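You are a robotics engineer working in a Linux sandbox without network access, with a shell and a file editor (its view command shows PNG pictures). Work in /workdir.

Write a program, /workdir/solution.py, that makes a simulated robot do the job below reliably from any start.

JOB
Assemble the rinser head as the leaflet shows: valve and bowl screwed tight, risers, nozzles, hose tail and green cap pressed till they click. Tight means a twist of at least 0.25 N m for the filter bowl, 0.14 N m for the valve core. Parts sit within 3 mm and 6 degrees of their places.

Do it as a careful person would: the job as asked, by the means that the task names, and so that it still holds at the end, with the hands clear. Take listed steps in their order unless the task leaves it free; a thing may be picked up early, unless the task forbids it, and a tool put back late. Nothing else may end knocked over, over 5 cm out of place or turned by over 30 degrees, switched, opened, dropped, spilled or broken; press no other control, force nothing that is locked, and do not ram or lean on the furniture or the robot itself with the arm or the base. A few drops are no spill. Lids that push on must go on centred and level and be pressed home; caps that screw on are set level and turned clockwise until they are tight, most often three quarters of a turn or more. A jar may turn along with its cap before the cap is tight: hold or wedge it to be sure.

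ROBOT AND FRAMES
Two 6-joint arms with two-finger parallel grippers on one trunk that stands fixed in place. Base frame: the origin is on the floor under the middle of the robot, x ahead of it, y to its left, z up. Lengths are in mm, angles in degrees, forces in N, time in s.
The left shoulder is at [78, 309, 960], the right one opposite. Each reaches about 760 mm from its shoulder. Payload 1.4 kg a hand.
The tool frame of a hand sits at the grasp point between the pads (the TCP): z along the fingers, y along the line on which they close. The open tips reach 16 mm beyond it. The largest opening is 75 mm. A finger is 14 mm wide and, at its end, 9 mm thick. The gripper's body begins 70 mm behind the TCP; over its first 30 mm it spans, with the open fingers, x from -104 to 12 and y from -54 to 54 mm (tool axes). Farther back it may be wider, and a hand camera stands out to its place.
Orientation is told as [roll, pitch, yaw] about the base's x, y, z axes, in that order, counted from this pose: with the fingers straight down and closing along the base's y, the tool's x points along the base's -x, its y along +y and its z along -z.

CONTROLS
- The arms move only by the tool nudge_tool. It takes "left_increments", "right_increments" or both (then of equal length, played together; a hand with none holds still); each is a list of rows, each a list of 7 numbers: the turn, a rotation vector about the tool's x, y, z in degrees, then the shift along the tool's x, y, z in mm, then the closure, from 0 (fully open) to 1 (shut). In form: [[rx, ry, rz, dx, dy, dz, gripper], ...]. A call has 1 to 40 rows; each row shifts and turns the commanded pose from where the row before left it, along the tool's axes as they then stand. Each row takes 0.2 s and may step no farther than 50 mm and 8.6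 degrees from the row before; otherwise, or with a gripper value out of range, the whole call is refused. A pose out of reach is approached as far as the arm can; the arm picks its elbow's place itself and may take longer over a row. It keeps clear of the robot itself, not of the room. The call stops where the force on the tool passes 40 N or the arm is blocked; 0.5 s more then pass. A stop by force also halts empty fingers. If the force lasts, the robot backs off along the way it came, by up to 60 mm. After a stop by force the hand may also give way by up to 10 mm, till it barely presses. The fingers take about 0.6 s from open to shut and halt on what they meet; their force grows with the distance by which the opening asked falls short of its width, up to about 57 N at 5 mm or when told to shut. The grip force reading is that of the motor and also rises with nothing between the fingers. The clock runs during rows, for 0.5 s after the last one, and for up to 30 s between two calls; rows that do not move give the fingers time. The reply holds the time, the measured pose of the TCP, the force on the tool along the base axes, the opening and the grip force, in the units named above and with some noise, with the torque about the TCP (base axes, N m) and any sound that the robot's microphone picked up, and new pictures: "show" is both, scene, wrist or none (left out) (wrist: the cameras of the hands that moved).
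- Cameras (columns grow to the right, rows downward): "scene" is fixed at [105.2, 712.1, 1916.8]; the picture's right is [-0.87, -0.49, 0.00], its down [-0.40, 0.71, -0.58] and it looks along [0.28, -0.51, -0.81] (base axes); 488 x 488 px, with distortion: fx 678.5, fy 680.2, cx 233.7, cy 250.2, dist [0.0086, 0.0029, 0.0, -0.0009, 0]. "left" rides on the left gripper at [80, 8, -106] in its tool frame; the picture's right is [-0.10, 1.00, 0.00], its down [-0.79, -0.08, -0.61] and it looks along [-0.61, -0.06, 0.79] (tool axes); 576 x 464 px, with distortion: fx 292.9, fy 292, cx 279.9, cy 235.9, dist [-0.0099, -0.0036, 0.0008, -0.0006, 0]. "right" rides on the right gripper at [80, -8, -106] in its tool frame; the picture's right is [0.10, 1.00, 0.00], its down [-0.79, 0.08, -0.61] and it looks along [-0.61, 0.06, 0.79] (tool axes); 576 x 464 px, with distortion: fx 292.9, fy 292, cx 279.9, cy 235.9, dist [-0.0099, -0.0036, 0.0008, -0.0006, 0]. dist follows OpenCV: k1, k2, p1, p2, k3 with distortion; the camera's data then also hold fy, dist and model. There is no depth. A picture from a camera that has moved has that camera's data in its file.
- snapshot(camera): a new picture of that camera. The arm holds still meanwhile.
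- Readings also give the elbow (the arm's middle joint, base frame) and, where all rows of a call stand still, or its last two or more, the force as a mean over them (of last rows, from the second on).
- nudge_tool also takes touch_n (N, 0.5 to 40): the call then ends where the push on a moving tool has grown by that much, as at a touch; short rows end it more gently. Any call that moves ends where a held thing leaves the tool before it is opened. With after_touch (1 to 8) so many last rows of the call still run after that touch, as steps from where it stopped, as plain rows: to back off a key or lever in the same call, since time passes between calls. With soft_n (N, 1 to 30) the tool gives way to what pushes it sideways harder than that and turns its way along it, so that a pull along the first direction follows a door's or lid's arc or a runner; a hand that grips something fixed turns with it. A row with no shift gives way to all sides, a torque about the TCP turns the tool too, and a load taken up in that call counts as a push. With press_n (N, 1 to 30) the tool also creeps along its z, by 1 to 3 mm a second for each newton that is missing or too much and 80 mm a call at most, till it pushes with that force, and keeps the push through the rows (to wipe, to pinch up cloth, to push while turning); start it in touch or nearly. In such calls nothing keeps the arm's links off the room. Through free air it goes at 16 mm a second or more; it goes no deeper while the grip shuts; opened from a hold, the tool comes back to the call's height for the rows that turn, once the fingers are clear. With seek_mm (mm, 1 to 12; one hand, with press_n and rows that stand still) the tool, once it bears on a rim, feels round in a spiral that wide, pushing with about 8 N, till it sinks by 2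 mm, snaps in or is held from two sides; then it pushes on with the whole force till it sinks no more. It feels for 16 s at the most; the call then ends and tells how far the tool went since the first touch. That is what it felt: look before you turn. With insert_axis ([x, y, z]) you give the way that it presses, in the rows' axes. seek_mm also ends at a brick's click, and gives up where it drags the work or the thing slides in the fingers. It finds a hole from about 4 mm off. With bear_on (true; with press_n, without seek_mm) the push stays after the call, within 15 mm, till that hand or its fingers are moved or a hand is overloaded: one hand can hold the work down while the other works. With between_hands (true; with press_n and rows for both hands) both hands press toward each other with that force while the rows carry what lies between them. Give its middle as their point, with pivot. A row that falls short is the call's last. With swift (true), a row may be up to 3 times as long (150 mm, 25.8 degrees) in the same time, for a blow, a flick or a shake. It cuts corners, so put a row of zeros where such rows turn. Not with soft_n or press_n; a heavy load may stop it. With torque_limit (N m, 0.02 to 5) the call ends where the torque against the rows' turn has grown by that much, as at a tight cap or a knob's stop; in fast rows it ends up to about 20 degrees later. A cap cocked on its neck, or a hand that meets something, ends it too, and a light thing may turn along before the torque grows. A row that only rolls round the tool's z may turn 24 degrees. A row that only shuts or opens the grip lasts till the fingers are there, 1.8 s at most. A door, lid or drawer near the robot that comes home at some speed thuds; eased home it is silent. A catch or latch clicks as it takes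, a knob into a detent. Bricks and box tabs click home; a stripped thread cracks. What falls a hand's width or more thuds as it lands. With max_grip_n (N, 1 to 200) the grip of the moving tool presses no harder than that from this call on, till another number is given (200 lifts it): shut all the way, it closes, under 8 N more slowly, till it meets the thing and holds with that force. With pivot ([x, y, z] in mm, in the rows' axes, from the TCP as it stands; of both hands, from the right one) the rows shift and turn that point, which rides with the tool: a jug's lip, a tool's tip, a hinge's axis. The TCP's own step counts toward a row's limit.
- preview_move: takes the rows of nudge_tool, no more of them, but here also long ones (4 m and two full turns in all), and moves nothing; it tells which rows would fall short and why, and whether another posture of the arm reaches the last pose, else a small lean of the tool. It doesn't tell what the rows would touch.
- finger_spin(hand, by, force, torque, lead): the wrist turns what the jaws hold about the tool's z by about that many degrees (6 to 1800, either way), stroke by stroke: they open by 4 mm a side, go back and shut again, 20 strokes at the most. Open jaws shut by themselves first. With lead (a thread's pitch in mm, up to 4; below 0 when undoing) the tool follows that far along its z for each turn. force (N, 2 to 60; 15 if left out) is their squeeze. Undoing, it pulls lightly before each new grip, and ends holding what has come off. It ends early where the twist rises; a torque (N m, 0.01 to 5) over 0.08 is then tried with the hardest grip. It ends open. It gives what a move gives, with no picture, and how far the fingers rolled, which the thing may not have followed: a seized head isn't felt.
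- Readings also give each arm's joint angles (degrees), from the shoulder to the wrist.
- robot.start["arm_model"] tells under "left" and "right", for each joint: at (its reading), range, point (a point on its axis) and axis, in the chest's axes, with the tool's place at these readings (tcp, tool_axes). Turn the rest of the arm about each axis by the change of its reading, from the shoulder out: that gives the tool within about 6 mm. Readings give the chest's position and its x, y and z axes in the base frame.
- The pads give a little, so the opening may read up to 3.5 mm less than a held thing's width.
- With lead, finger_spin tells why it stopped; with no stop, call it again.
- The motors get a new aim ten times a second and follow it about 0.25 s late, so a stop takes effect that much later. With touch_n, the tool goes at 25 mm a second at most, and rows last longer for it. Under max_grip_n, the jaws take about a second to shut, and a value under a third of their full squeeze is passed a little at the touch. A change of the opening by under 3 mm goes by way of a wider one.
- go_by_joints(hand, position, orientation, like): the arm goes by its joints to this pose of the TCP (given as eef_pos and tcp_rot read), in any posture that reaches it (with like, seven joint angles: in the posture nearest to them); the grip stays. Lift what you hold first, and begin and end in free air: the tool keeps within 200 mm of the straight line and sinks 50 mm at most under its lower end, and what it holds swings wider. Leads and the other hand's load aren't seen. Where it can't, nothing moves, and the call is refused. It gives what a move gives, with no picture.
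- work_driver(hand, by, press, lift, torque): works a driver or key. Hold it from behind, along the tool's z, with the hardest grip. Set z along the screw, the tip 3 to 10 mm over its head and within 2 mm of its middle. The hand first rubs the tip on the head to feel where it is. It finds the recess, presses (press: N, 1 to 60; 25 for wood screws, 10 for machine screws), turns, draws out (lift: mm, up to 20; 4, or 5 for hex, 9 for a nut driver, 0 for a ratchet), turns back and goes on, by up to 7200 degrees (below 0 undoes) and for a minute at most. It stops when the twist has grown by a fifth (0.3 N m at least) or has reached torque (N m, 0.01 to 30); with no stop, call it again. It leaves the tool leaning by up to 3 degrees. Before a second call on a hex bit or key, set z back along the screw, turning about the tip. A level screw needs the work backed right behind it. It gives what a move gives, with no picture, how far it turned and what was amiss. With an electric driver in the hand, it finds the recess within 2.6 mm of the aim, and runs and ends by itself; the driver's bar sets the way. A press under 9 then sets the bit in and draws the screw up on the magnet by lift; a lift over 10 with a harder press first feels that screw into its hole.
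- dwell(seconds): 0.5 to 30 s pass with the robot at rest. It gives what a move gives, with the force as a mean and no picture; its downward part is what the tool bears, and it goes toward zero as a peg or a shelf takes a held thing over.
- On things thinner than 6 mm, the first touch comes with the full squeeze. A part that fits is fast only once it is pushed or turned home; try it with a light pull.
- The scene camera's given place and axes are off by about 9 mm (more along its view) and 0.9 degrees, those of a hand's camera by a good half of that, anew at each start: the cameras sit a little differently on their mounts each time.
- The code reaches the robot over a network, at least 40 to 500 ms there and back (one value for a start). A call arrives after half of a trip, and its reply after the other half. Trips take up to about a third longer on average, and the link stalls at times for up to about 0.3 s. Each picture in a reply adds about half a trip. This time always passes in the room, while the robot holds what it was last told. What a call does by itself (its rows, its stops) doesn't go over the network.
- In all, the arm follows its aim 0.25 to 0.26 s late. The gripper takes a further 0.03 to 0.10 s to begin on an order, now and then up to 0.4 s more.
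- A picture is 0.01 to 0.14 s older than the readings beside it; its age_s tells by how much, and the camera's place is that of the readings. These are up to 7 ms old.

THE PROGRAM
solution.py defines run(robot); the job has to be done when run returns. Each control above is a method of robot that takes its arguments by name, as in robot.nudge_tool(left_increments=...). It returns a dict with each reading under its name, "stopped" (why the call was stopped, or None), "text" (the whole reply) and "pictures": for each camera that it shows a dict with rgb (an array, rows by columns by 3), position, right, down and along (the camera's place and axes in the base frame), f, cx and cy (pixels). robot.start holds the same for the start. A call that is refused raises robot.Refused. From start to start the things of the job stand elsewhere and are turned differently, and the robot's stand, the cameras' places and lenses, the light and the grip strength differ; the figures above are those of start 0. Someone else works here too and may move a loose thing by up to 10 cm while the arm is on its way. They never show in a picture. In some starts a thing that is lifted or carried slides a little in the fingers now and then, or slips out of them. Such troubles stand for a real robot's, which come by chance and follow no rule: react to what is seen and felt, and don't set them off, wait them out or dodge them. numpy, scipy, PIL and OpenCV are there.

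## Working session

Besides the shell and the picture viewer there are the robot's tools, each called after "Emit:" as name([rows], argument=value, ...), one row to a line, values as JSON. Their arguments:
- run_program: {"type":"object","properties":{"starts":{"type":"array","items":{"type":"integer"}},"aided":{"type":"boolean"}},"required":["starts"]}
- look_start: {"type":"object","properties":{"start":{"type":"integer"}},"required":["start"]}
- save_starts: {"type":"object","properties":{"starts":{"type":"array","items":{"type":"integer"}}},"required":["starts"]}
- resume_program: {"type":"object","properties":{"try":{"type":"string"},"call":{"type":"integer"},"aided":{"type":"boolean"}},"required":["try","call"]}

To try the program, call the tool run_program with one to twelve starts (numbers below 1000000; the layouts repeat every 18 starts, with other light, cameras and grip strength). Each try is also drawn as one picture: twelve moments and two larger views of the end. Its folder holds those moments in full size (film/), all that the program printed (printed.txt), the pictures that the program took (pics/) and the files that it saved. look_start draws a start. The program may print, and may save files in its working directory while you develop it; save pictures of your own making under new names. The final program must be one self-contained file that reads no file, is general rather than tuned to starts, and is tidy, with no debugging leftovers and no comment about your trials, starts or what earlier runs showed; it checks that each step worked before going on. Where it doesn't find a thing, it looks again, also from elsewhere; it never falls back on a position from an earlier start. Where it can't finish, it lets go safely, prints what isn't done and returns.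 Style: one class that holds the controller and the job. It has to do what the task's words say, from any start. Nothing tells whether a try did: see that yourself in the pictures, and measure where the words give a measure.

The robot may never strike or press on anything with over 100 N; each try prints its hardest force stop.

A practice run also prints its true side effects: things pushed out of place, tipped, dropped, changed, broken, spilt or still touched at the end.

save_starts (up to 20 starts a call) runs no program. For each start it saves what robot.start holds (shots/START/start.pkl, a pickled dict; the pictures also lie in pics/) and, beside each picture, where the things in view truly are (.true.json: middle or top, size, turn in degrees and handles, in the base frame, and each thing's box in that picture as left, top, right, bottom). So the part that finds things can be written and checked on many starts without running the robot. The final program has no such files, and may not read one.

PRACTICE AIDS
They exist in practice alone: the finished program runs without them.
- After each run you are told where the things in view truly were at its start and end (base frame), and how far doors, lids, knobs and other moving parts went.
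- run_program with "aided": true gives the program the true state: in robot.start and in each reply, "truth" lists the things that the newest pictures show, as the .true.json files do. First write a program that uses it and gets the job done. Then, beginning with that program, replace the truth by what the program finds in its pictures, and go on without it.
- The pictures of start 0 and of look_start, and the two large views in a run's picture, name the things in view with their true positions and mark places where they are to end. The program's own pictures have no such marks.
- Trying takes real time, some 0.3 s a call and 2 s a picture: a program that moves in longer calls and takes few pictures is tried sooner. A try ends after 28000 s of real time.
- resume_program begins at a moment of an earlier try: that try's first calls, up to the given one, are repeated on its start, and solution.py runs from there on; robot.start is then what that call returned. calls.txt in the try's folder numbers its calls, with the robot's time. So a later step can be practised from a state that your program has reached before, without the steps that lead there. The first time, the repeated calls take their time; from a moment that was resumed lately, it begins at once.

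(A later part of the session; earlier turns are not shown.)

View /workdir/v/b.png

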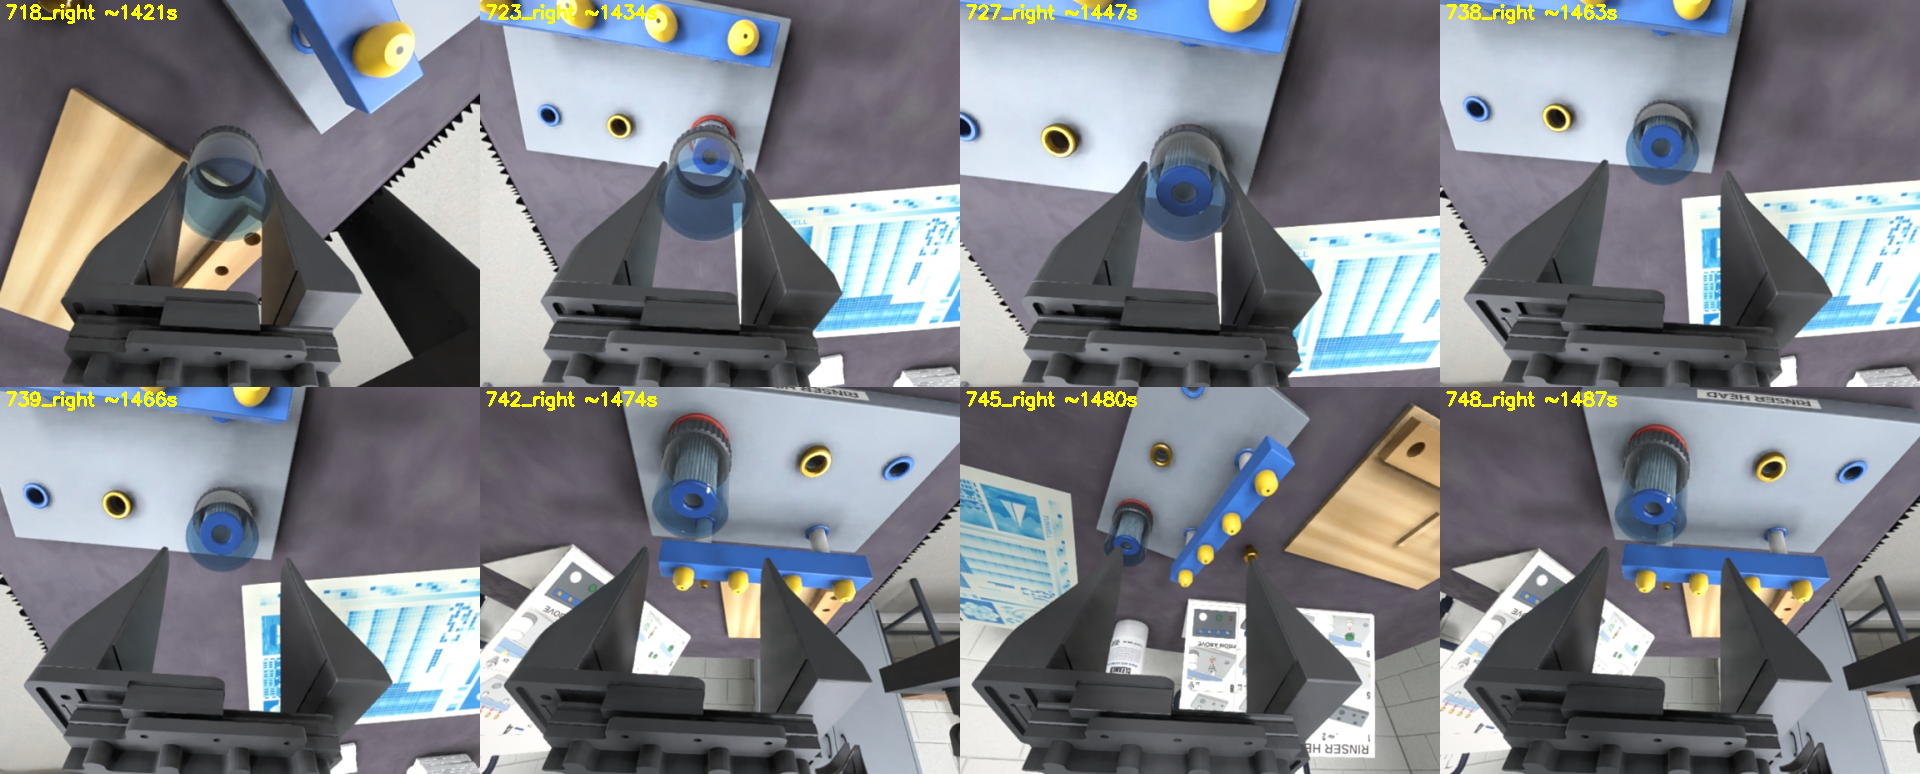

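View /workdir/v/a.png

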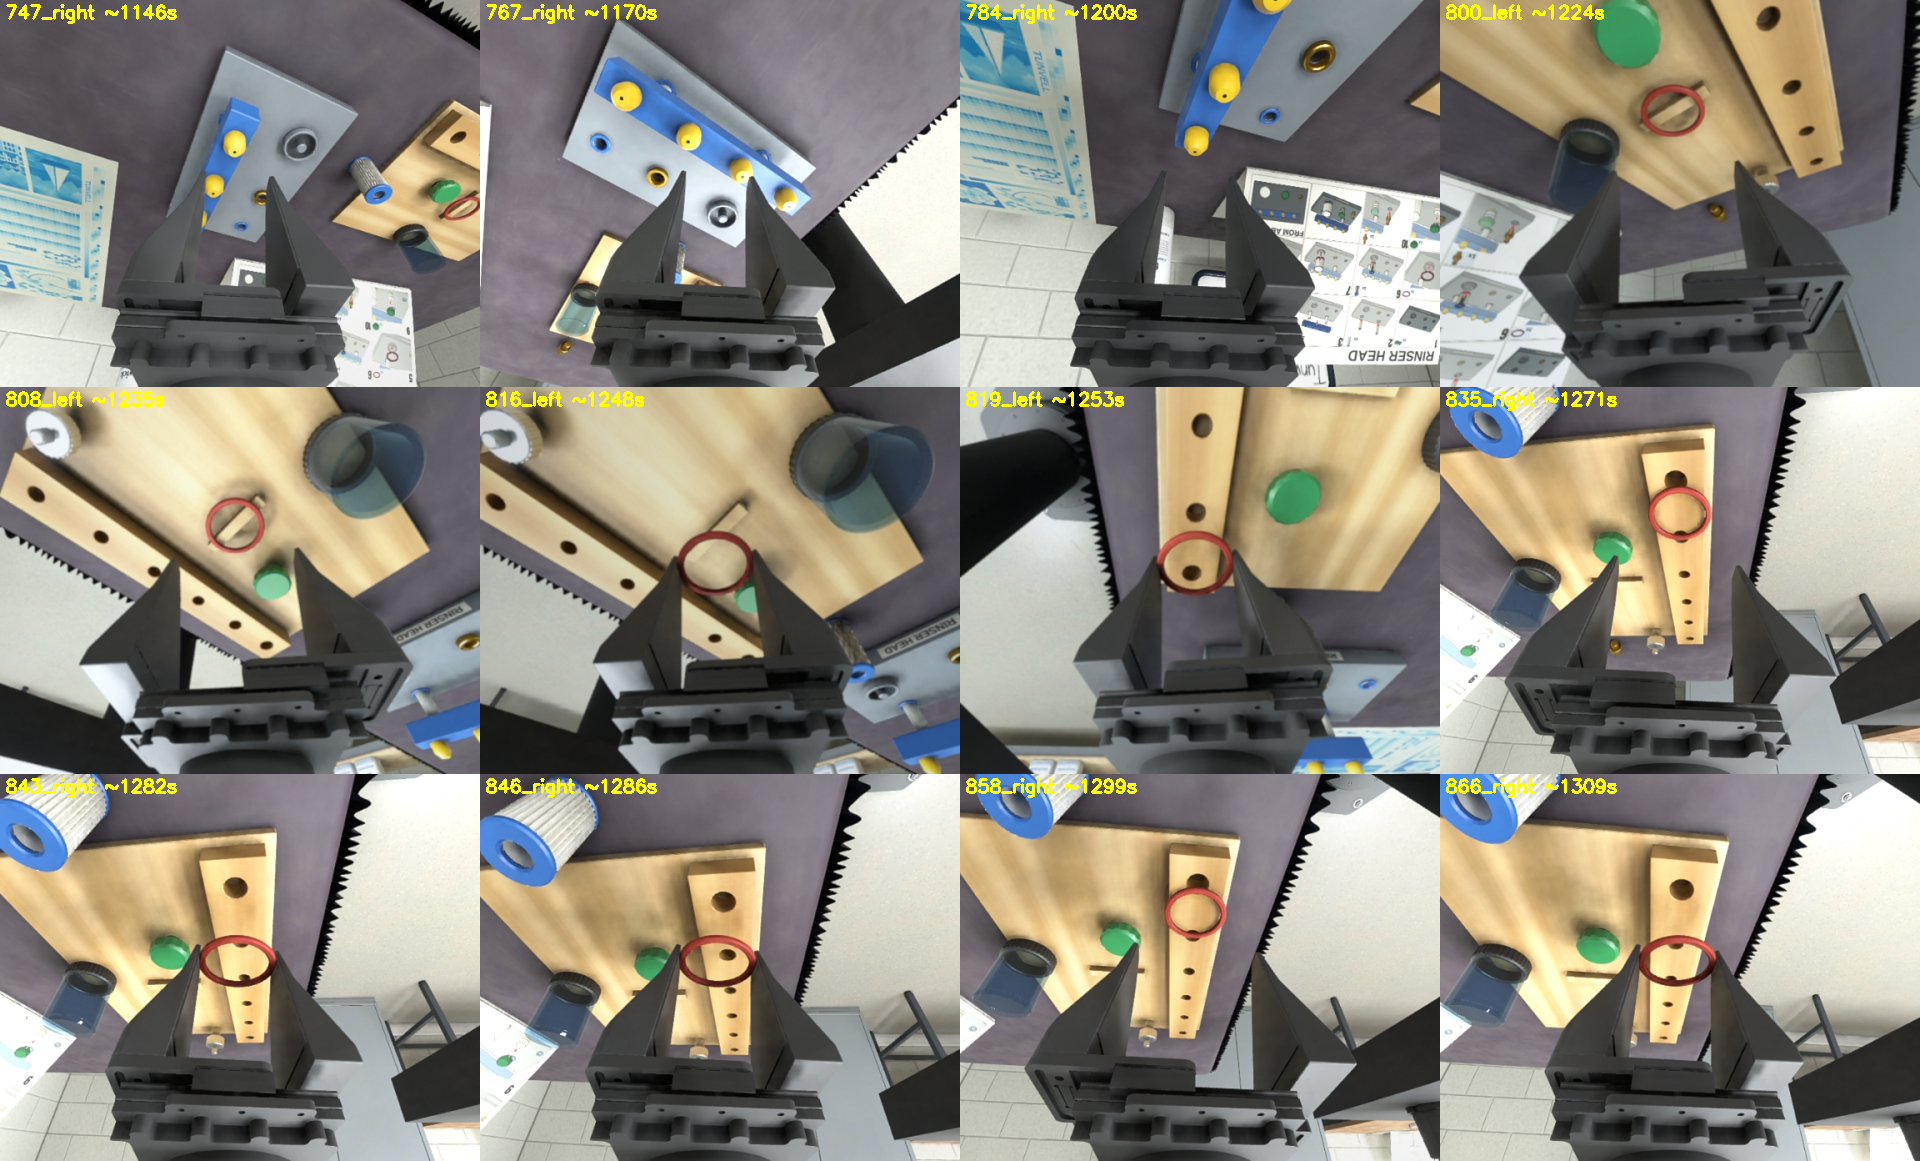

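Emit:
run_program(starts=[60,61,62,63,64,65,66,67,68,69,70,71])

```text
start 60: the program ran to its end; ended at 1817 s after 1098 calls; force stops 0; side effects: none; picture: runs/035_start60/film.png
truly, at the start (base frame, mm): rinser manifold middle [507.0, -227.0, 760.0], turned 91.0 degrees; bowl seal middle [490.0, 140.0, 759.0], turned -90.0 degrees; filter cartridge middle [628.0, 244.0, 770.0], turned 85.0 degrees; spray bar middle [571.0, 105.0, 762.0], turned 96.0 degrees; filter bowl middle [542.0, 340.0, 772.0], turned 110.0 degrees; hose tail middle [623.0, 130.0, 763.0], turned 72.0 degrees; valve core middle [395.0, -179.0, 760.0], turned 129.0 degrees; valve cap middle [494.0, 47.0, 759.0], turned -2.0 degrees; riser pipe middle [441.0, 4.0, 779.0], turned 117.0 degrees; riser pipe middle [652.0, 59.0, 770.0], turned 141.0 degrees; spray nozzle middle [394.0, -29.0, 753.0], turned -130.0 degrees; spray nozzle middle [480.0, 3.0, 762.0], turned -31.0 degrees; spray nozzle middle [612.0, -49.0, 753.0], turned -128.0 degrees; spray nozzle middle [495.0, 185.0, 758.0], turned -6.0 degrees; rinser parts board middle [490.0, 140.0, 753.0], turned -90.0 degrees
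truly, at the end (base frame, mm): rinser manifold middle [505.0, -225.0, 760.0], turned 89.0 degrees; bowl seal middle [540.0, -157.0, 766.0], turned 18.0 degrees; filter cartridge middle [541.0, -157.0, 794.0], turned 16.0 degrees; spray bar middle [459.0, -224.0, 813.0], turned 89.0 degrees; filter bowl middle [541.0, -157.0, 800.0], turned 58.0 degrees; hose tail middle [538.0, -315.0, 776.0], turned -24.0 degrees; valve core middle [539.0, -247.0, 776.0], turned 107.0 degrees; valve cap middle [539.0, -247.0, 798.0], turned -92.0 degrees; riser pipe middle [458.0, -284.0, 782.0], turned 155.0 degrees; riser pipe middle [460.0, -164.0, 782.0], turned 150.0 degrees; spray nozzle middle [458.0, -299.0, 831.0], turned 158.0 degrees; spray nozzle middle [460.0, -150.0, 831.0], turned 61.0 degrees; spray nozzle middle [459.0, -249.0, 831.0], turned 180.0 degrees; spray nozzle middle [459.0, -200.0, 832.0], turned -151.0 degrees
785 s: the seal sits awry in the fingers.
1280 s: the bowl is tight at 0.58 N m, after 1096 degrees.
1553 s: the core is tight at 0.50 N m, after 1280 degrees.
The rinser head is assembled, and all 8 clicks hold.

start 61: the program ran to its end; ended at 2038 s after 1071 calls; force stops 0; side effects: none; picture: runs/035_start61/film.png
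truly, at the start (base frame, mm): rinser manifold middle [549.0, -292.0, 760.0], turned -95.0 degrees; bowl seal middle [464.0, 51.0, 759.0], turned -89.0 degrees; filter cartridge middle [644.0, -63.0, 770.0], turned 145.0 degrees; spray bar middle [557.0, 171.0, 762.0], turned 108.0 degrees; filter bowl middle [425.0, -146.0, 764.0], turned -4.0 degrees; hose tail middle [415.0, -254.0, 763.0], turned 11.0 degrees; valve core middle [390.0, -138.0, 760.0], turned -152.0 degrees; valve cap middle [562.0, 9.0, 759.0], turned 35.0 degrees; riser pipe middle [475.0, 231.0, 748.0], turned 0.0 degrees; riser pipe middle [622.0, -137.0, 770.0], turned 151.0 degrees; spray nozzle middle [370.0, 234.0, 753.0], turned 37.0 degrees; spray nozzle middle [552.0, -57.0, 762.0], turned 82.0 degrees; spray nozzle middle [649.0, -16.0, 753.0], turned -89.0 degrees; spray nozzle middle [462.0, 114.0, 762.0], turned -171.0 degrees; rinser parts board middle [464.0, 51.0, 753.0], turned -89.0 degrees
truly, at the end (base frame, mm): rinser manifold middle [548.0, -293.0, 760.0], turned -95.0 degrees; bowl seal middle [509.0, -357.0, 766.0], turned 35.0 degrees; filter cartridge middle [508.0, -358.0, 794.0], turned 65.0 degrees; spray bar middle [594.0, -297.0, 813.0], turned 86.0 degrees; filter bowl middle [508.0, -357.0, 800.0], turned 35.0 degrees; hose tail middle [521.0, -200.0, 776.0], turned 22.0 degrees; valve core middle [515.0, -268.0, 776.0], turned 99.0 degrees; valve cap middle [515.0, -268.0, 798.0], turned 46.0 degrees; riser pipe middle [589.0, -356.0, 782.0], turned -4.0 degrees; riser pipe middle [599.0, -237.0, 782.0], turned 175.0 degrees; spray nozzle middle [596.0, -272.0, 831.0], turned -172.0 degrees; spray nozzle middle [600.0, -222.0, 831.0], turned 92.0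 degrees; spray nozzle middle [592.0, -322.0, 831.0], turned -59.0 degrees; spray nozzle middle [588.0, -371.0, 831.0], turned 96.0 degrees
831 s: the seal sits awry in the fingers.
1038 s: the bowl slipped out of the fingers.
1191 s: the bowl slipped out of the fingers.
1284 s: the bowl slipped out of the fingers.
1557 s: the bowl is tight at 0.55 N m, after 1096 degrees.
1854 s: the core is tight at 0.46 N m, after 1296 degrees.
The rinser head is assembled, and all 8 clicks hold.

start 62: the program ran to its end; ended at 1843 s after 987 calls; force stops 0; side effects: none; picture: runs/035_start62/film.png
truly, at the start (base frame, mm): rinser manifold middle [548.0, -301.0, 760.0], turned -173.0 degrees; bowl seal middle [490.0, 40.0, 759.0], turned -90.0 degrees; filter cartridge middle [371.0, 228.0, 770.0], turned 127.0 degrees; spray bar middle [522.0, 211.0, 753.0], turned 0.0 degrees; filter bowl middle [470.0, -58.0, 781.0], turned -82.0 degrees; hose tail middle [373.0, -242.0, 763.0], turned 150.0 degrees; valve core middle [633.0, -72.0, 760.0], turned 133.0 degrees; valve cap middle [377.0, -183.0, 750.0], turned -161.0 degrees; riser pipe middle [623.0, 152.0, 770.0], turned -29.0 degrees; riser pipe middle [633.0, -21.0, 770.0], turned -54.0 degrees; spray nozzle middle [523.0, -28.0, 762.0], turned 74.0 degrees; spray nozzle middle [374.0, 6.0, 753.0], turned -51.0 degrees; spray nozzle middle [556.0, 143.0, 762.0], turned -122.0 degrees; spray nozzle middle [486.0, 146.0, 762.0], turned 154.0 degrees; rinser parts board middle [490.0, 40.0, 753.0], turned -90.0 degrees
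truly, at the end (base frame, mm): rinser manifold middle [547.0, -301.0, 760.0], turned -173.0 degrees; bowl seal middle [475.0, -275.0, 766.0], turned 160.0 degrees; filter cartridge middle [476.0, -275.0, 794.0], turned 53.0 degrees; spray bar middle [553.0, -347.0, 813.0], turned -173.0 degrees; filter bowl middle [475.0, -275.0, 800.0], turned 167.0 degrees; hose tail middle [632.0, -255.0, 776.0], turned -118.0 degrees; valve core middle [564.0, -264.0, 776.0], turned 1.0 degrees; valve cap middle [564.0, -264.0, 798.0], turned -70.0 degrees; riser pipe middle [493.0, -354.0, 782.0], turned -112.0 degrees; riser pipe middle [612.0, -340.0, 782.0], turned -163.0 degrees; spray nozzle middle [478.0, -356.0, 831.0], turned 32.0 degrees; spray nozzle middle [627.0, -338.0, 831.0], turned -90.0 degrees; spray nozzle middle [528.0, -350.0, 832.0], turned -114.0 degrees; spray nozzle middle [577.0, -344.0, 831.0], turned 174.0 degrees
806 s: the seal sits awry in the fingers.
1302 s: the bowl is tight at 0.64 N m, after 1100 degrees.
1670 s: the core is tight at 0.51 N m, after 1272 degrees.
The rinser head is assembled, and all 8 clicks hold.

start 63: the program ran to its end; ended at 2096 s after 1179 calls; force stops 0; side effects: none; picture: runs/035_start63/film.png
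truly, at the start (base frame, mm): rinser manifold middle [535.0, -195.0, 760.0], turned 119.0 degrees; bowl seal middle [490.0, 240.0, 759.0], turned -90.0 degrees; filter cartridge middle [638.0, 120.0, 770.0], turned 89.0 degrees; spray bar middle [562.0, 271.0, 762.0], turned -91.0 degrees; filter bowl middle [571.0, 95.0, 781.0], turned 28.0 degrees; hose tail middle [593.0, 9.0, 763.0], turned 86.0 degrees; valve core middle [382.0, 70.0, 760.0], turned -42.0 degrees; valve cap middle [466.0, 159.0, 759.0], turned 54.0 degrees; riser pipe middle [355.0, 379.0, 748.0], turned 90.0 degrees; riser pipe middle [651.0, 253.0, 770.0], turned -144.0 degrees; spray nozzle middle [453.0, 261.0, 762.0], turned -22.0 degrees; spray nozzle middle [645.0, 329.0, 753.0], turned 52.0 degrees; spray nozzle middle [490.0, 422.0, 753.0], turned 116.0 degrees; spray nozzle middle [419.0, 409.0, 753.0], turned -82.0 degrees; rinser parts board middle [490.0, 240.0, 753.0], turned -90.0 degrees
truly, at the end (base frame, mm): rinser manifold middle [535.0, -194.0, 760.0], turned 118.0 degrees; bowl seal middle [534.0, -117.0, 766.0], turned 140.0 degrees; filter cartridge middle [535.0, -118.0, 794.0], turned 97.0 degrees; spray bar middle [495.0, -214.0, 813.0], turned 118.0 degrees; filter bowl middle [535.0, -117.0, 800.0], turned 116.0 degrees; hose tail middle [608.0, -257.0, 777.0], turned 105.0 degrees; valve core middle [577.0, -197.0, 777.0], turned 117.0 degrees; valve cap middle [577.0, -197.0, 798.0], turned 134.0 degrees; riser pipe middle [467.0, -162.0, 782.0], turned -124.0 degrees; riser pipe middle [522.0, -268.0, 783.0], turned 120.0 degrees; spray nozzle middle [530.0, -281.0, 832.0], turned 28.0 degrees; spray nozzle middle [483.0, -192.0, 831.0], turned 158.0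 degrees; spray nozzle middle [506.0, -236.0, 831.0], turned 157.0 degrees; spray nozzle middle [460.0, -148.0, 831.0], turned -43.0 degrees; rinser parts board middle [490.0, 240.0, 753.0], turned -90.0 degrees
1503 s: the bowl is tight at 0.65 N m, after 1100 degrees.
1819 s: the core is tight at 0.48 N m, after 1280 degrees.
The rinser head is assembled, and all 8 clicks hold.

start 64: the program ran to its end; ended at 2380 s after 1321 calls; force stops 0; side effects: none; picture: runs/035_start64/film.png
truly, at the start (base frame, mm): rinser manifold middle [522.0, -254.0, 760.0], turned 55.0 degrees; bowl seal middle [490.0, 90.0, 759.0], turned -90.0 degrees; filter cartridge middle [468.0, 290.0, 755.0], turned -177.0 degrees; spray bar middle [588.0, 252.0, 761.0], turned -93.0 degrees; filter bowl middle [643.0, -87.0, 764.0], turned 15.0 degrees; hose tail middle [446.0, 175.0, 772.0], turned 57.0 degrees; valve core middle [418.0, -75.0, 760.0], turned 52.0 degrees; valve cap middle [537.0, 249.0, 750.0], turned -90.0 degrees; riser pipe middle [632.0, 240.0, 770.0], turned 158.0 degrees; riser pipe middle [523.0, 326.0, 770.0], turned 119.0 degrees; spray nozzle middle [494.0, 181.0, 762.0], turned -169.0 degrees; spray nozzle middle [638.0, -28.0, 753.0], turned -106.0 degrees; spray nozzle middle [629.0, 12.0, 753.0], turned -11.0 degrees; spray nozzle middle [615.0, 113.0, 753.0], turned -136.0 degrees; rinser parts board middle [490.0, 90.0, 753.0], turned -90.0 degrees
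truly, at the end (base frame, mm): rinser manifold middle [522.0, -253.0, 760.0], turned 54.0 degrees; filter cartridge middle [590.0, -218.0, 794.0], turned 90.0 degrees; spray bar middle [485.0, -227.0, 813.0], turned -126.0 degrees; filter bowl middle [591.0, -218.0, 800.0], turned -48.0 degrees; hose tail middle [498.0, -347.0, 776.0], turned -23.0 degrees; valve core middle [538.0, -291.0, 776.0], turned 150.0 degrees; valve cap middle [538.0, -291.0, 798.0], turned -42.0 degrees; riser pipe middle [520.0, -178.0, 782.0], turned 4.0 degrees; riser pipe middle [450.0, -275.0, 782.0], turned -30.0 degrees; spray nozzle middle [442.0, -288.0, 831.0], turned -158.0 degrees; spray nozzle middle [500.0, -206.0, 831.0], turned 6.0 degrees; spray nozzle middle [529.0, -166.0, 831.0], turned -72.0 degrees; spray nozzle middle [471.0, -247.0, 831.0], turned -126.0 degrees
746 s: the nozzle does not show where it was.
851 s: the left hand's fingers met something.
873 s: the left hand's fingers met something.
1224 s: the seal sits awry in the fingers.
1858 s: the bowl is tight at 0.62 N m, after 1092 degrees.
2158 s: the core is tight at 0.38 N m, after 1284 degrees.
The rinser head is assembled, and all 8 clicks hold.

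start 65: the program ran to its end; ended at 2135 s after 1186 calls; force stops 0; side effects: none; picture: runs/035_start65/film.png
truly, at the start (base frame, mm): rinser manifold middle [424.0, -115.0, 760.0], turned 94.0 degrees; bowl seal middle [490.0, 190.0, 759.0], turned -90.0 degrees; filter cartridge middle [597.0, -6.0, 770.0], turned 121.0 degrees; spray bar middle [560.0, 232.0, 762.0], turned -90.0 degrees; filter bowl middle [628.0, -88.0, 772.0], turned -53.0 degrees; hose tail middle [504.0, 396.0, 763.0], turned -97.0 degrees; valve core middle [630.0, 254.0, 760.0], turned 163.0 degrees; valve cap middle [467.0, 51.0, 759.0], turned -121.0 degrees; riser pipe middle [520.0, 279.0, 779.0], turned -112.0 degrees; riser pipe middle [629.0, 121.0, 770.0], turned 155.0 degrees; spray nozzle middle [399.0, 356.0, 753.0], turned 83.0 degrees; spray nozzle middle [392.0, 23.0, 751.0], turned 173.0 degrees; spray nozzle middle [441.0, 180.0, 762.0], turned 124.0 degrees; spray nozzle middle [543.0, -91.0, 753.0], turned 143.0 degrees; rinser parts board middle [490.0, 190.0, 753.0], turned -90.0 degrees
truly, at the end (base frame, mm): rinser manifold middle [427.0, -112.0, 760.0], turned 93.0 degrees; bowl seal middle [460.0, -43.0, 766.0], turned -9.0 degrees; filter cartridge middle [460.0, -43.0, 794.0], turned -164.0 degrees; spray bar middle [382.0, -115.0, 813.0], turned -88.0 degrees; filter bowl middle [459.0, -43.0, 800.0], turned -149.0 degrees; hose tail middle [467.0, -201.0, 776.0], turned 60.0 degrees; valve core middle [463.0, -133.0, 776.0], turned 30.0 degrees; valve cap middle [463.0, -133.0, 798.0], turned -51.0 degrees; riser pipe middle [379.0, -55.0, 782.0], turned -91.0 degrees; riser pipe middle [384.0, -174.0, 782.0],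 turned 52.0 degrees; spray nozzle middle [383.0, -140.0, 831.0], turned 71.0 degrees; spray nozzle middle [381.0, -90.0, 831.0], turned 108.0 degrees; spray nozzle middle [378.0, -40.0, 831.0], turned 131.0 degrees; spray nozzle middle [385.0, -190.0, 831.0], turned 22.0 degrees; rinser parts board middle [496.0, 195.0, 753.0], turned -90.0 degrees
568 s: the right hand's fingers met something.
678 s: the left hand's fingers met something.
1243 s: the left hand met something.
1538 s: the bowl is tight at 0.69 N m, after 1100 degrees.
1871 s: the core is tight at 0.53 N m, after 1288 degrees.
The rinser head is assembled, and all 8 clicks hold.

start 66: the program ran to its end; ended at 2118 s after 1304 calls; force stops 0; side effects: none; picture: runs/035_start66/film.png
truly, at the start (base frame, mm): rinser manifold middle [546.0, -124.0, 760.0], turned -180.0 degrees; bowl seal middle [477.0, 195.0, 759.0], turned -89.0 degrees; filter cartridge middle [480.0, 17.0, 770.0], turned -70.0 degrees; spray bar middle [631.0, 72.0, 753.0], turned -83.0 degrees; filter bowl middle [556.0, 182.0, 781.0], turned -174.0 degrees; hose tail middle [534.0, 397.0, 750.0], turned -6.0 degrees; valve core middle [448.0, 322.0, 769.0], turned -25.0 degrees; valve cap middle [463.0, 133.0, 759.0], turned 62.0 degrees; riser pipe middle [540.0, 9.0, 770.0], turned -175.0 degrees; riser pipe middle [508.0, 398.0, 770.0], turned 169.0 degrees; spray nozzle middle [525.0, 127.0, 762.0], turned -113.0 degrees; spray nozzle middle [364.0, 51.0, 753.0], turned 92.0 degrees; spray nozzle middle [505.0, 277.0, 762.0], turned 39.0 degrees; spray nozzle middle [458.0, 244.0, 760.0], turned 161.0 degrees; rinser parts board middle [477.0, 195.0, 753.0], turned -89.0 degrees
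truly, at the end (base frame, mm): rinser manifold middle [546.0, -123.0, 760.0], turned -180.0 degrees; bowl seal middle [478.0, -88.0, 766.0], turned 172.0 degrees; filter cartridge middle [477.0, -89.0, 794.0], turned 170.0 degrees; spray bar middle [546.0, -169.0, 813.0], turned -180.0 degrees; filter bowl middle [478.0, -88.0, 800.0], turned 114.0 degrees; hose tail middle [636.0, -88.0, 776.0], turned 41.0 degrees; valve core middle [568.0, -88.0, 776.0], turned 94.0 degrees; valve cap middle [568.0, -88.0, 798.0], turned 32.0 degrees; riser pipe middle [606.0, -169.0, 782.0], turned 166.0 degrees; riser pipe middle [486.0, -169.0, 782.0], turned 62.0 degrees; spray nozzle middle [471.0, -170.0, 831.0], turned -43.0 degrees; spray nozzle middle [621.0, -169.0, 832.0], turned 52.0 degrees; spray nozzle middle [571.0, -169.0, 831.0], turned 60.0 degrees; spray nozzle middle [521.0, -169.0, 831.0], turned 158.0 degrees; rinser parts board middle [477.0, 195.0, 753.0], turned -89.0 degrees
1314 s: the bowl is tight at 0.55 N m, after 1096 degrees.
1730 s: the core is tight at 0.39 N m, after 1276 degrees.
The rinser head is assembled, and all 8 clicks hold.

start 67: the program ran to its end; ended at 2052 s after 1237 calls; force stops 0; side effects: none; picture: runs/035_start67/film.png
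truly, at the start (base frame, mm): rinser manifold middle [474.0, -157.0, 760.0], turned -11.0 degrees; bowl seal middle [490.0, 190.0, 759.0], turned -90.0 degrees; filter cartridge middle [643.0, -63.0, 770.0], turned 131.0 degrees; spray bar middle [560.0, 232.0, 762.0], turned -90.0 degrees; filter bowl middle [643.0, 200.0, 772.0], turned -130.0 degrees; hose tail middle [480.0, 396.0, 763.0], turned -7.0 degrees; valve core middle [613.0, 78.0, 760.0], turned 152.0 degrees; valve cap middle [430.0, -12.0, 750.0], turned -77.0 degrees; riser pipe middle [599.0, 1.0, 770.0], turned -22.0 degrees; riser pipe middle [495.0, -6.0, 770.0], turned 119.0 degrees; spray nozzle middle [535.0, 109.0, 762.0], turned 90.0 degrees; spray nozzle middle [473.0, 303.0, 762.0], turned -72.0 degrees; spray nozzle middle [554.0, 367.0, 753.0], turned -127.0 degrees; spray nozzle middle [610.0, 301.0, 753.0], turned -16.0 degrees; rinser parts board middle [490.0, 190.0, 753.0], turned -90.0 degrees
truly, at the end (base frame, mm): rinser manifold middle [474.0, -159.0, 760.0], turned -12.0 degrees; filter cartridge middle [533.0, -207.0, 794.0], turned 86.0 degrees; spray bar middle [483.0, -115.0, 813.0], turned -12.0 degrees; filter bowl middle [533.0, -207.0, 800.0], turned -127.0 degrees; hose tail middle [379.0, -175.0, 776.0], turned 142.0 degrees; valve core middle [445.0, -189.0, 776.0], turned -36.0 degrees; valve cap middle [445.0, -189.0, 798.0], turned -117.0 degrees; riser pipe middle [542.0, -126.0, 782.0], turned -5.0 degrees; riser pipe middle [425.0, -102.0, 782.0], turned 50.0 degrees; spray nozzle middle [410.0, -99.0, 831.0], turned 46.0 degrees; spray nozzle middle [557.0, -130.0, 831.0], turned -72.0 degrees; spray nozzle middle [508.0, -120.0, 831.0], turned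 -109.0 degrees; spray nozzle middle [459.0, -109.0, 831.0], turned -51.0 degrees; rinser parts board middle [491.0, 191.0, 753.0], turned -90.0 degrees
1139 s: the bowl does not show where it was.
1488 s: the bowl is tight at 0.65 N m, after 1096 degrees.
1512 s: the core slipped out of the fingers.
1860 s: the core is tight at 0.46 N m, after 1268 degrees.
The rinser head is assembled, and all 8 clicks hold.

start 68: the program ran to its end; ended at 2201 s after 1087 calls; force stops 0; side effects: none; picture: runs/035_start68/film.png
truly, at the start (base frame, mm): rinser manifold middle [554.0, -306.0, 760.0], turned -126.0 degrees; bowl seal middle [490.0, 90.0, 759.0], turned -90.0 degrees; filter cartridge middle [547.0, -117.0, 770.0], turned 32.0 degrees; spray bar middle [507.0, 313.0, 753.0], turned 3.0 degrees; filter bowl middle [409.0, -115.0, 772.0], turned -137.0 degrees; hose tail middle [373.0, 56.0, 763.0], turned -56.0 degrees; valve core middle [562.0, 8.0, 769.0], turned 100.0 degrees; valve cap middle [610.0, 109.0, 750.0], turned 128.0 degrees; riser pipe middle [377.0, 322.0, 770.0], turned 67.0 degrees; riser pipe middle [524.0, 203.0, 779.0], turned 120.0 degrees; spray nozzle middle [444.0, 62.0, 762.0], turned 15.0 degrees; spray nozzle middle [655.0, -45.0, 749.0], turned 92.0 degrees; spray nozzle middle [448.0, 187.0, 762.0], turned -130.0 degrees; spray nozzle middle [605.0, 165.0, 753.0], turned 126.0 degrees
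truly, at the end (base frame, mm): rinser manifold middle [554.0, -306.0, 760.0], turned -126.0 degrees; filter cartridge middle [486.0, -341.0, 794.0], turned -50.0 degrees; spray bar middle [591.0, -334.0, 813.0], turned -126.0 degrees; filter bowl middle [486.0, -340.0, 800.0], turned -128.0 degrees; hose tail middle [580.0, -213.0, 776.0], turned -56.0 degrees; valve core middle [539.0, -268.0, 776.0], turned 2.0 degrees; valve cap middle [539.0, -268.0, 798.0], turned -153.0 degrees; riser pipe middle [556.0, -382.0, 782.0], turned 102.0 degrees; riser pipe middle [627.0, -285.0, 782.0], turned 10.0 degrees; spray nozzle middle [636.0, -274.0, 831.0], turned 156.0 degrees; spray nozzle middle [577.0, -354.0, 831.0], turned -9.0 degrees; spray nozzle middle [547.0, -394.0, 831.0], turned 5.0 degrees; spray nozzle middle [606.0, -314.0, 831.0], turned 64.0 degrees
1565 s: the bowl is tight at 0.55 N m, after 1096 degrees.
1966 s: the core is tight at 0.47 N m, after 1276 degrees.
The rinser head is assembled, and all 8 clicks hold.

start 69: the program ran to its end; ended at 2497 s after 1337 calls; force stops 0; side effects: none; picture: runs/035_start69/film.png
truly, at the start (base frame, mm): rinser manifold middle [478.0, -149.0, 760.0], turned 85.0 degrees; bowl seal middle [465.0, 213.0, 759.0], turned -92.0 degrees; filter cartridge middle [570.0, 348.0, 779.0], turned -73.0 degrees; spray bar middle [638.0, 1.0, 753.0], turned -85.0 degrees; filter bowl middle [505.0, 19.0, 764.0], turned -7.0 degrees; hose tail middle [541.0, 252.0, 772.0], turned 129.0 degrees; valve core middle [542.0, 189.0, 769.0], turned 113.0 degrees; valve cap middle [427.0, 78.0, 759.0], turned -115.0 degrees; riser pipe middle [515.0, 294.0, 779.0], turned -81.0 degrees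; riser pipe middle [624.0, 219.0, 770.0], turned -97.0 degrees; spray nozzle middle [448.0, 292.0, 762.0], turned -35.0 degrees; spray nozzle middle [613.0, 237.0, 751.0], turned -157.0 degrees; spray nozzle middle [343.0, 371.0, 749.0], turned -89.0 degrees; spray nozzle middle [445.0, 183.0, 760.0], turned 122.0 degrees; rinser parts board middle [467.0, 212.0, 753.0], turned -96.0 degrees
truly, at the end (base frame, mm): rinser manifold middle [477.0, -148.0, 760.0], turned 85.0 degrees; bowl seal middle [518.0, -84.0, 766.0], turned 85.0 degrees; filter cartridge middle [518.0, -84.0, 794.0], turned -133.0 degrees; spray bar middle [431.0, -144.0, 813.0], turned 85.0 degrees; filter bowl middle [518.0, -84.0, 800.0], turned 17.0 degrees; hose tail middle [504.0, -241.0, 776.0], turned -23.0 degrees; valve core middle [510.0, -173.0, 776.0], turned 118.0 degrees; valve cap middle [510.0, -173.0, 798.0], turned -125.0 degrees; riser pipe middle [426.0, -204.0, 782.0], turned 70.0 degrees; riser pipe middle [437.0, -84.0, 782.0], turned -169.0 degrees; spray nozzle middle [424.0, -218.0, 831.0], turned 113.0 degrees; spray nozzle middle [433.0, -119.0, 831.0], turned -171.0 degrees; spray nozzle middle [429.0, -169.0, 831.0], turned -78.0 degrees; spray nozzle middle [438.0, -69.0, 831.0], turned -37.0 degrees; rinser parts board middle [466.0, 212.0, 753.0], turned -96.0 degrees
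1279 s: the seal sits awry in the fingers.
1910 s: the bowl is tight at 0.69 N m, after 1096 degrees.
2262 s: the core is tight at 0.46 N m, after 1276 degrees.
The rinser head is assembled, and all 8 clicks hold.

start 70: the program ran to its end; ended at 1977 s after 1001 calls; force stops 0; side effects: none; picture: runs/035_start70/film.png
truly, at the start (base frame, mm): rinser manifold middle [516.0, -320.0, 760.0], turned -94.0 degrees; bowl seal middle [513.0, 56.0, 759.0], turned -94.0 degrees; filter cartridge middle [524.0, -134.0, 770.0], turned 49.0 degrees; spray bar middle [585.0, 93.0, 762.0], turned -94.0 degrees; filter bowl middle [683.0, 124.0, 772.0], turned 87.0 degrees; hose tail middle [530.0, 183.0, 772.0], turned 115.0 degrees; valve core middle [621.0, -134.0, 760.0], turned -12.0 degrees; valve cap middle [671.0, 28.0, 750.0], turned -65.0 degrees; riser pipe middle [435.0, 281.0, 770.0], turned 134.0 degrees; riser pipe middle [504.0, 293.0, 770.0], turned 127.0 degrees; spray nozzle middle [572.0, -75.0, 762.0], turned 92.0 degrees; spray nozzle middle [481.0, -53.0, 762.0], turned 134.0 degrees; spray nozzle middle [491.0, 253.0, 753.0], turned 132.0 degrees; spray nozzle middle [645.0, -214.0, 753.0], turned -92.0 degrees; rinser parts board middle [513.0, 56.0, 753.0], turned -94.0 degrees
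truly, at the end (base frame, mm): rinser manifold middle [516.0, -320.0, 760.0], turned -94.0 degrees; bowl seal middle [476.0, -386.0, 766.0], turned 47.0 degrees; filter cartridge middle [476.0, -385.0, 794.0], turned -131.0 degrees; spray bar middle [561.0, -323.0, 813.0], turned 86.0 degrees; filter bowl middle [476.0, -386.0, 800.0], turned 113.0 degrees; hose tail middle [487.0, -228.0, 776.0], turned -38.0 degrees; valve core middle [482.0, -296.0, 776.0], turned 20.0 degrees; valve cap middle [482.0, -296.0, 798.0], turned 143.0 degrees; riser pipe middle [566.0, -264.0, 782.0], turned -147.0 degrees; riser pipe middle [557.0, -383.0, 782.0], turned -73.0 degrees; spray nozzle middle [556.0, -398.0, 831.0], turned 64.0 degrees; spray nozzle middle [566.0, -248.0, 831.0], turned 154.0 degrees; spray nozzle middle [559.0, -348.0, 831.0], turned -19.0 degrees; spray nozzle middle [563.0, -298.0, 831.0], turned -140.0 degrees
1342 s: the bowl is tight at 0.69 N m, after 1096 degrees.
1700 s: the core is tight at 0.42 N m, after 1284 degrees.
The rinser head is assembled, and all 8 clicks hold.

start 71: the program ran to its end; ended at 1869 s after 1065 calls; force stops 0; side effects: none; picture: runs/035_start71/film.png
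truly, at the start (base frame, mm): rinser manifold middle [523.0, -156.0, 760.0], turned -150.0 degrees; bowl seal middle [490.0, 190.0, 759.0], turned -90.0 degrees; filter cartridge middle [448.0, 394.0, 754.0], turned 177.0 degrees; spray bar middle [549.0, 279.0, 762.0], turned -87.0 degrees; filter bowl middle [632.0, 273.0, 772.0], turned 65.0 degrees; hose tail middle [374.0, 157.0, 763.0], turned -171.0 degrees; valve core middle [557.0, 100.0, 769.0], turned -125.0 degrees; valve cap middle [528.0, 11.0, 750.0], turned 56.0 degrees; riser pipe middle [445.0, 108.0, 779.0], turned 95.0 degrees; riser pipe middle [623.0, 23.0, 770.0], turned -87.0 degrees; spray nozzle middle [484.0, 408.0, 753.0], turned 2.0 degrees; spray nozzle middle [371.0, 81.0, 753.0], turned 25.0 degrees; spray nozzle middle [457.0, 239.0, 762.0], turned -86.0 degrees; spray nozzle middle [409.0, 28.0, 753.0], turned -74.0 degrees; rinser parts board middle [490.0, 190.0, 753.0], turned -90.0 degrees
truly, at the end (base frame, mm): rinser manifold middle [522.0, -156.0, 760.0], turned -151.0 degrees; bowl seal middle [446.0, -159.0, 766.0], turned -168.0 degrees; filter cartridge middle [445.0, -159.0, 794.0], turned 173.0 degrees; spray bar middle [545.0, -196.0, 813.0], turned 29.0 degrees; filter bowl middle [446.0, -159.0, 800.0], turned -35.0 degrees; hose tail middle [584.0, -82.0, 776.0], turned 178.0 degrees; valve core middle [524.0, -115.0, 776.0], turned 116.0 degrees; valve cap middle [524.0, -115.0, 798.0], turned -35.0 degrees; riser pipe middle [597.0, -167.0, 782.0], turned 33.0 degrees; riser pipe middle [492.0, -226.0, 782.0], turned -57.0 degrees; spray nozzle middle [567.0, -184.0, 831.0], turned -167.0 degrees; spray nozzle middle [479.0, -233.0, 831.0], turned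 35.0 degrees; spray nozzle middle [523.0, -208.0, 831.0], turned -36.0 degrees; spray nozzle middle [610.0, -160.0, 832.0], turned -154.0 degrees; rinser parts board middle [490.0, 190.0, 753.0], turned -90.0 degrees
481 s: the nozzle does not show where it was.
1352 s: the bowl is tight at 0.56 N m, after 1096 degrees.
1719 s: the core is tight at 0.39 N m, after 1276 degrees.
The rinser head is assembled, and all 8 clicks hold.
```

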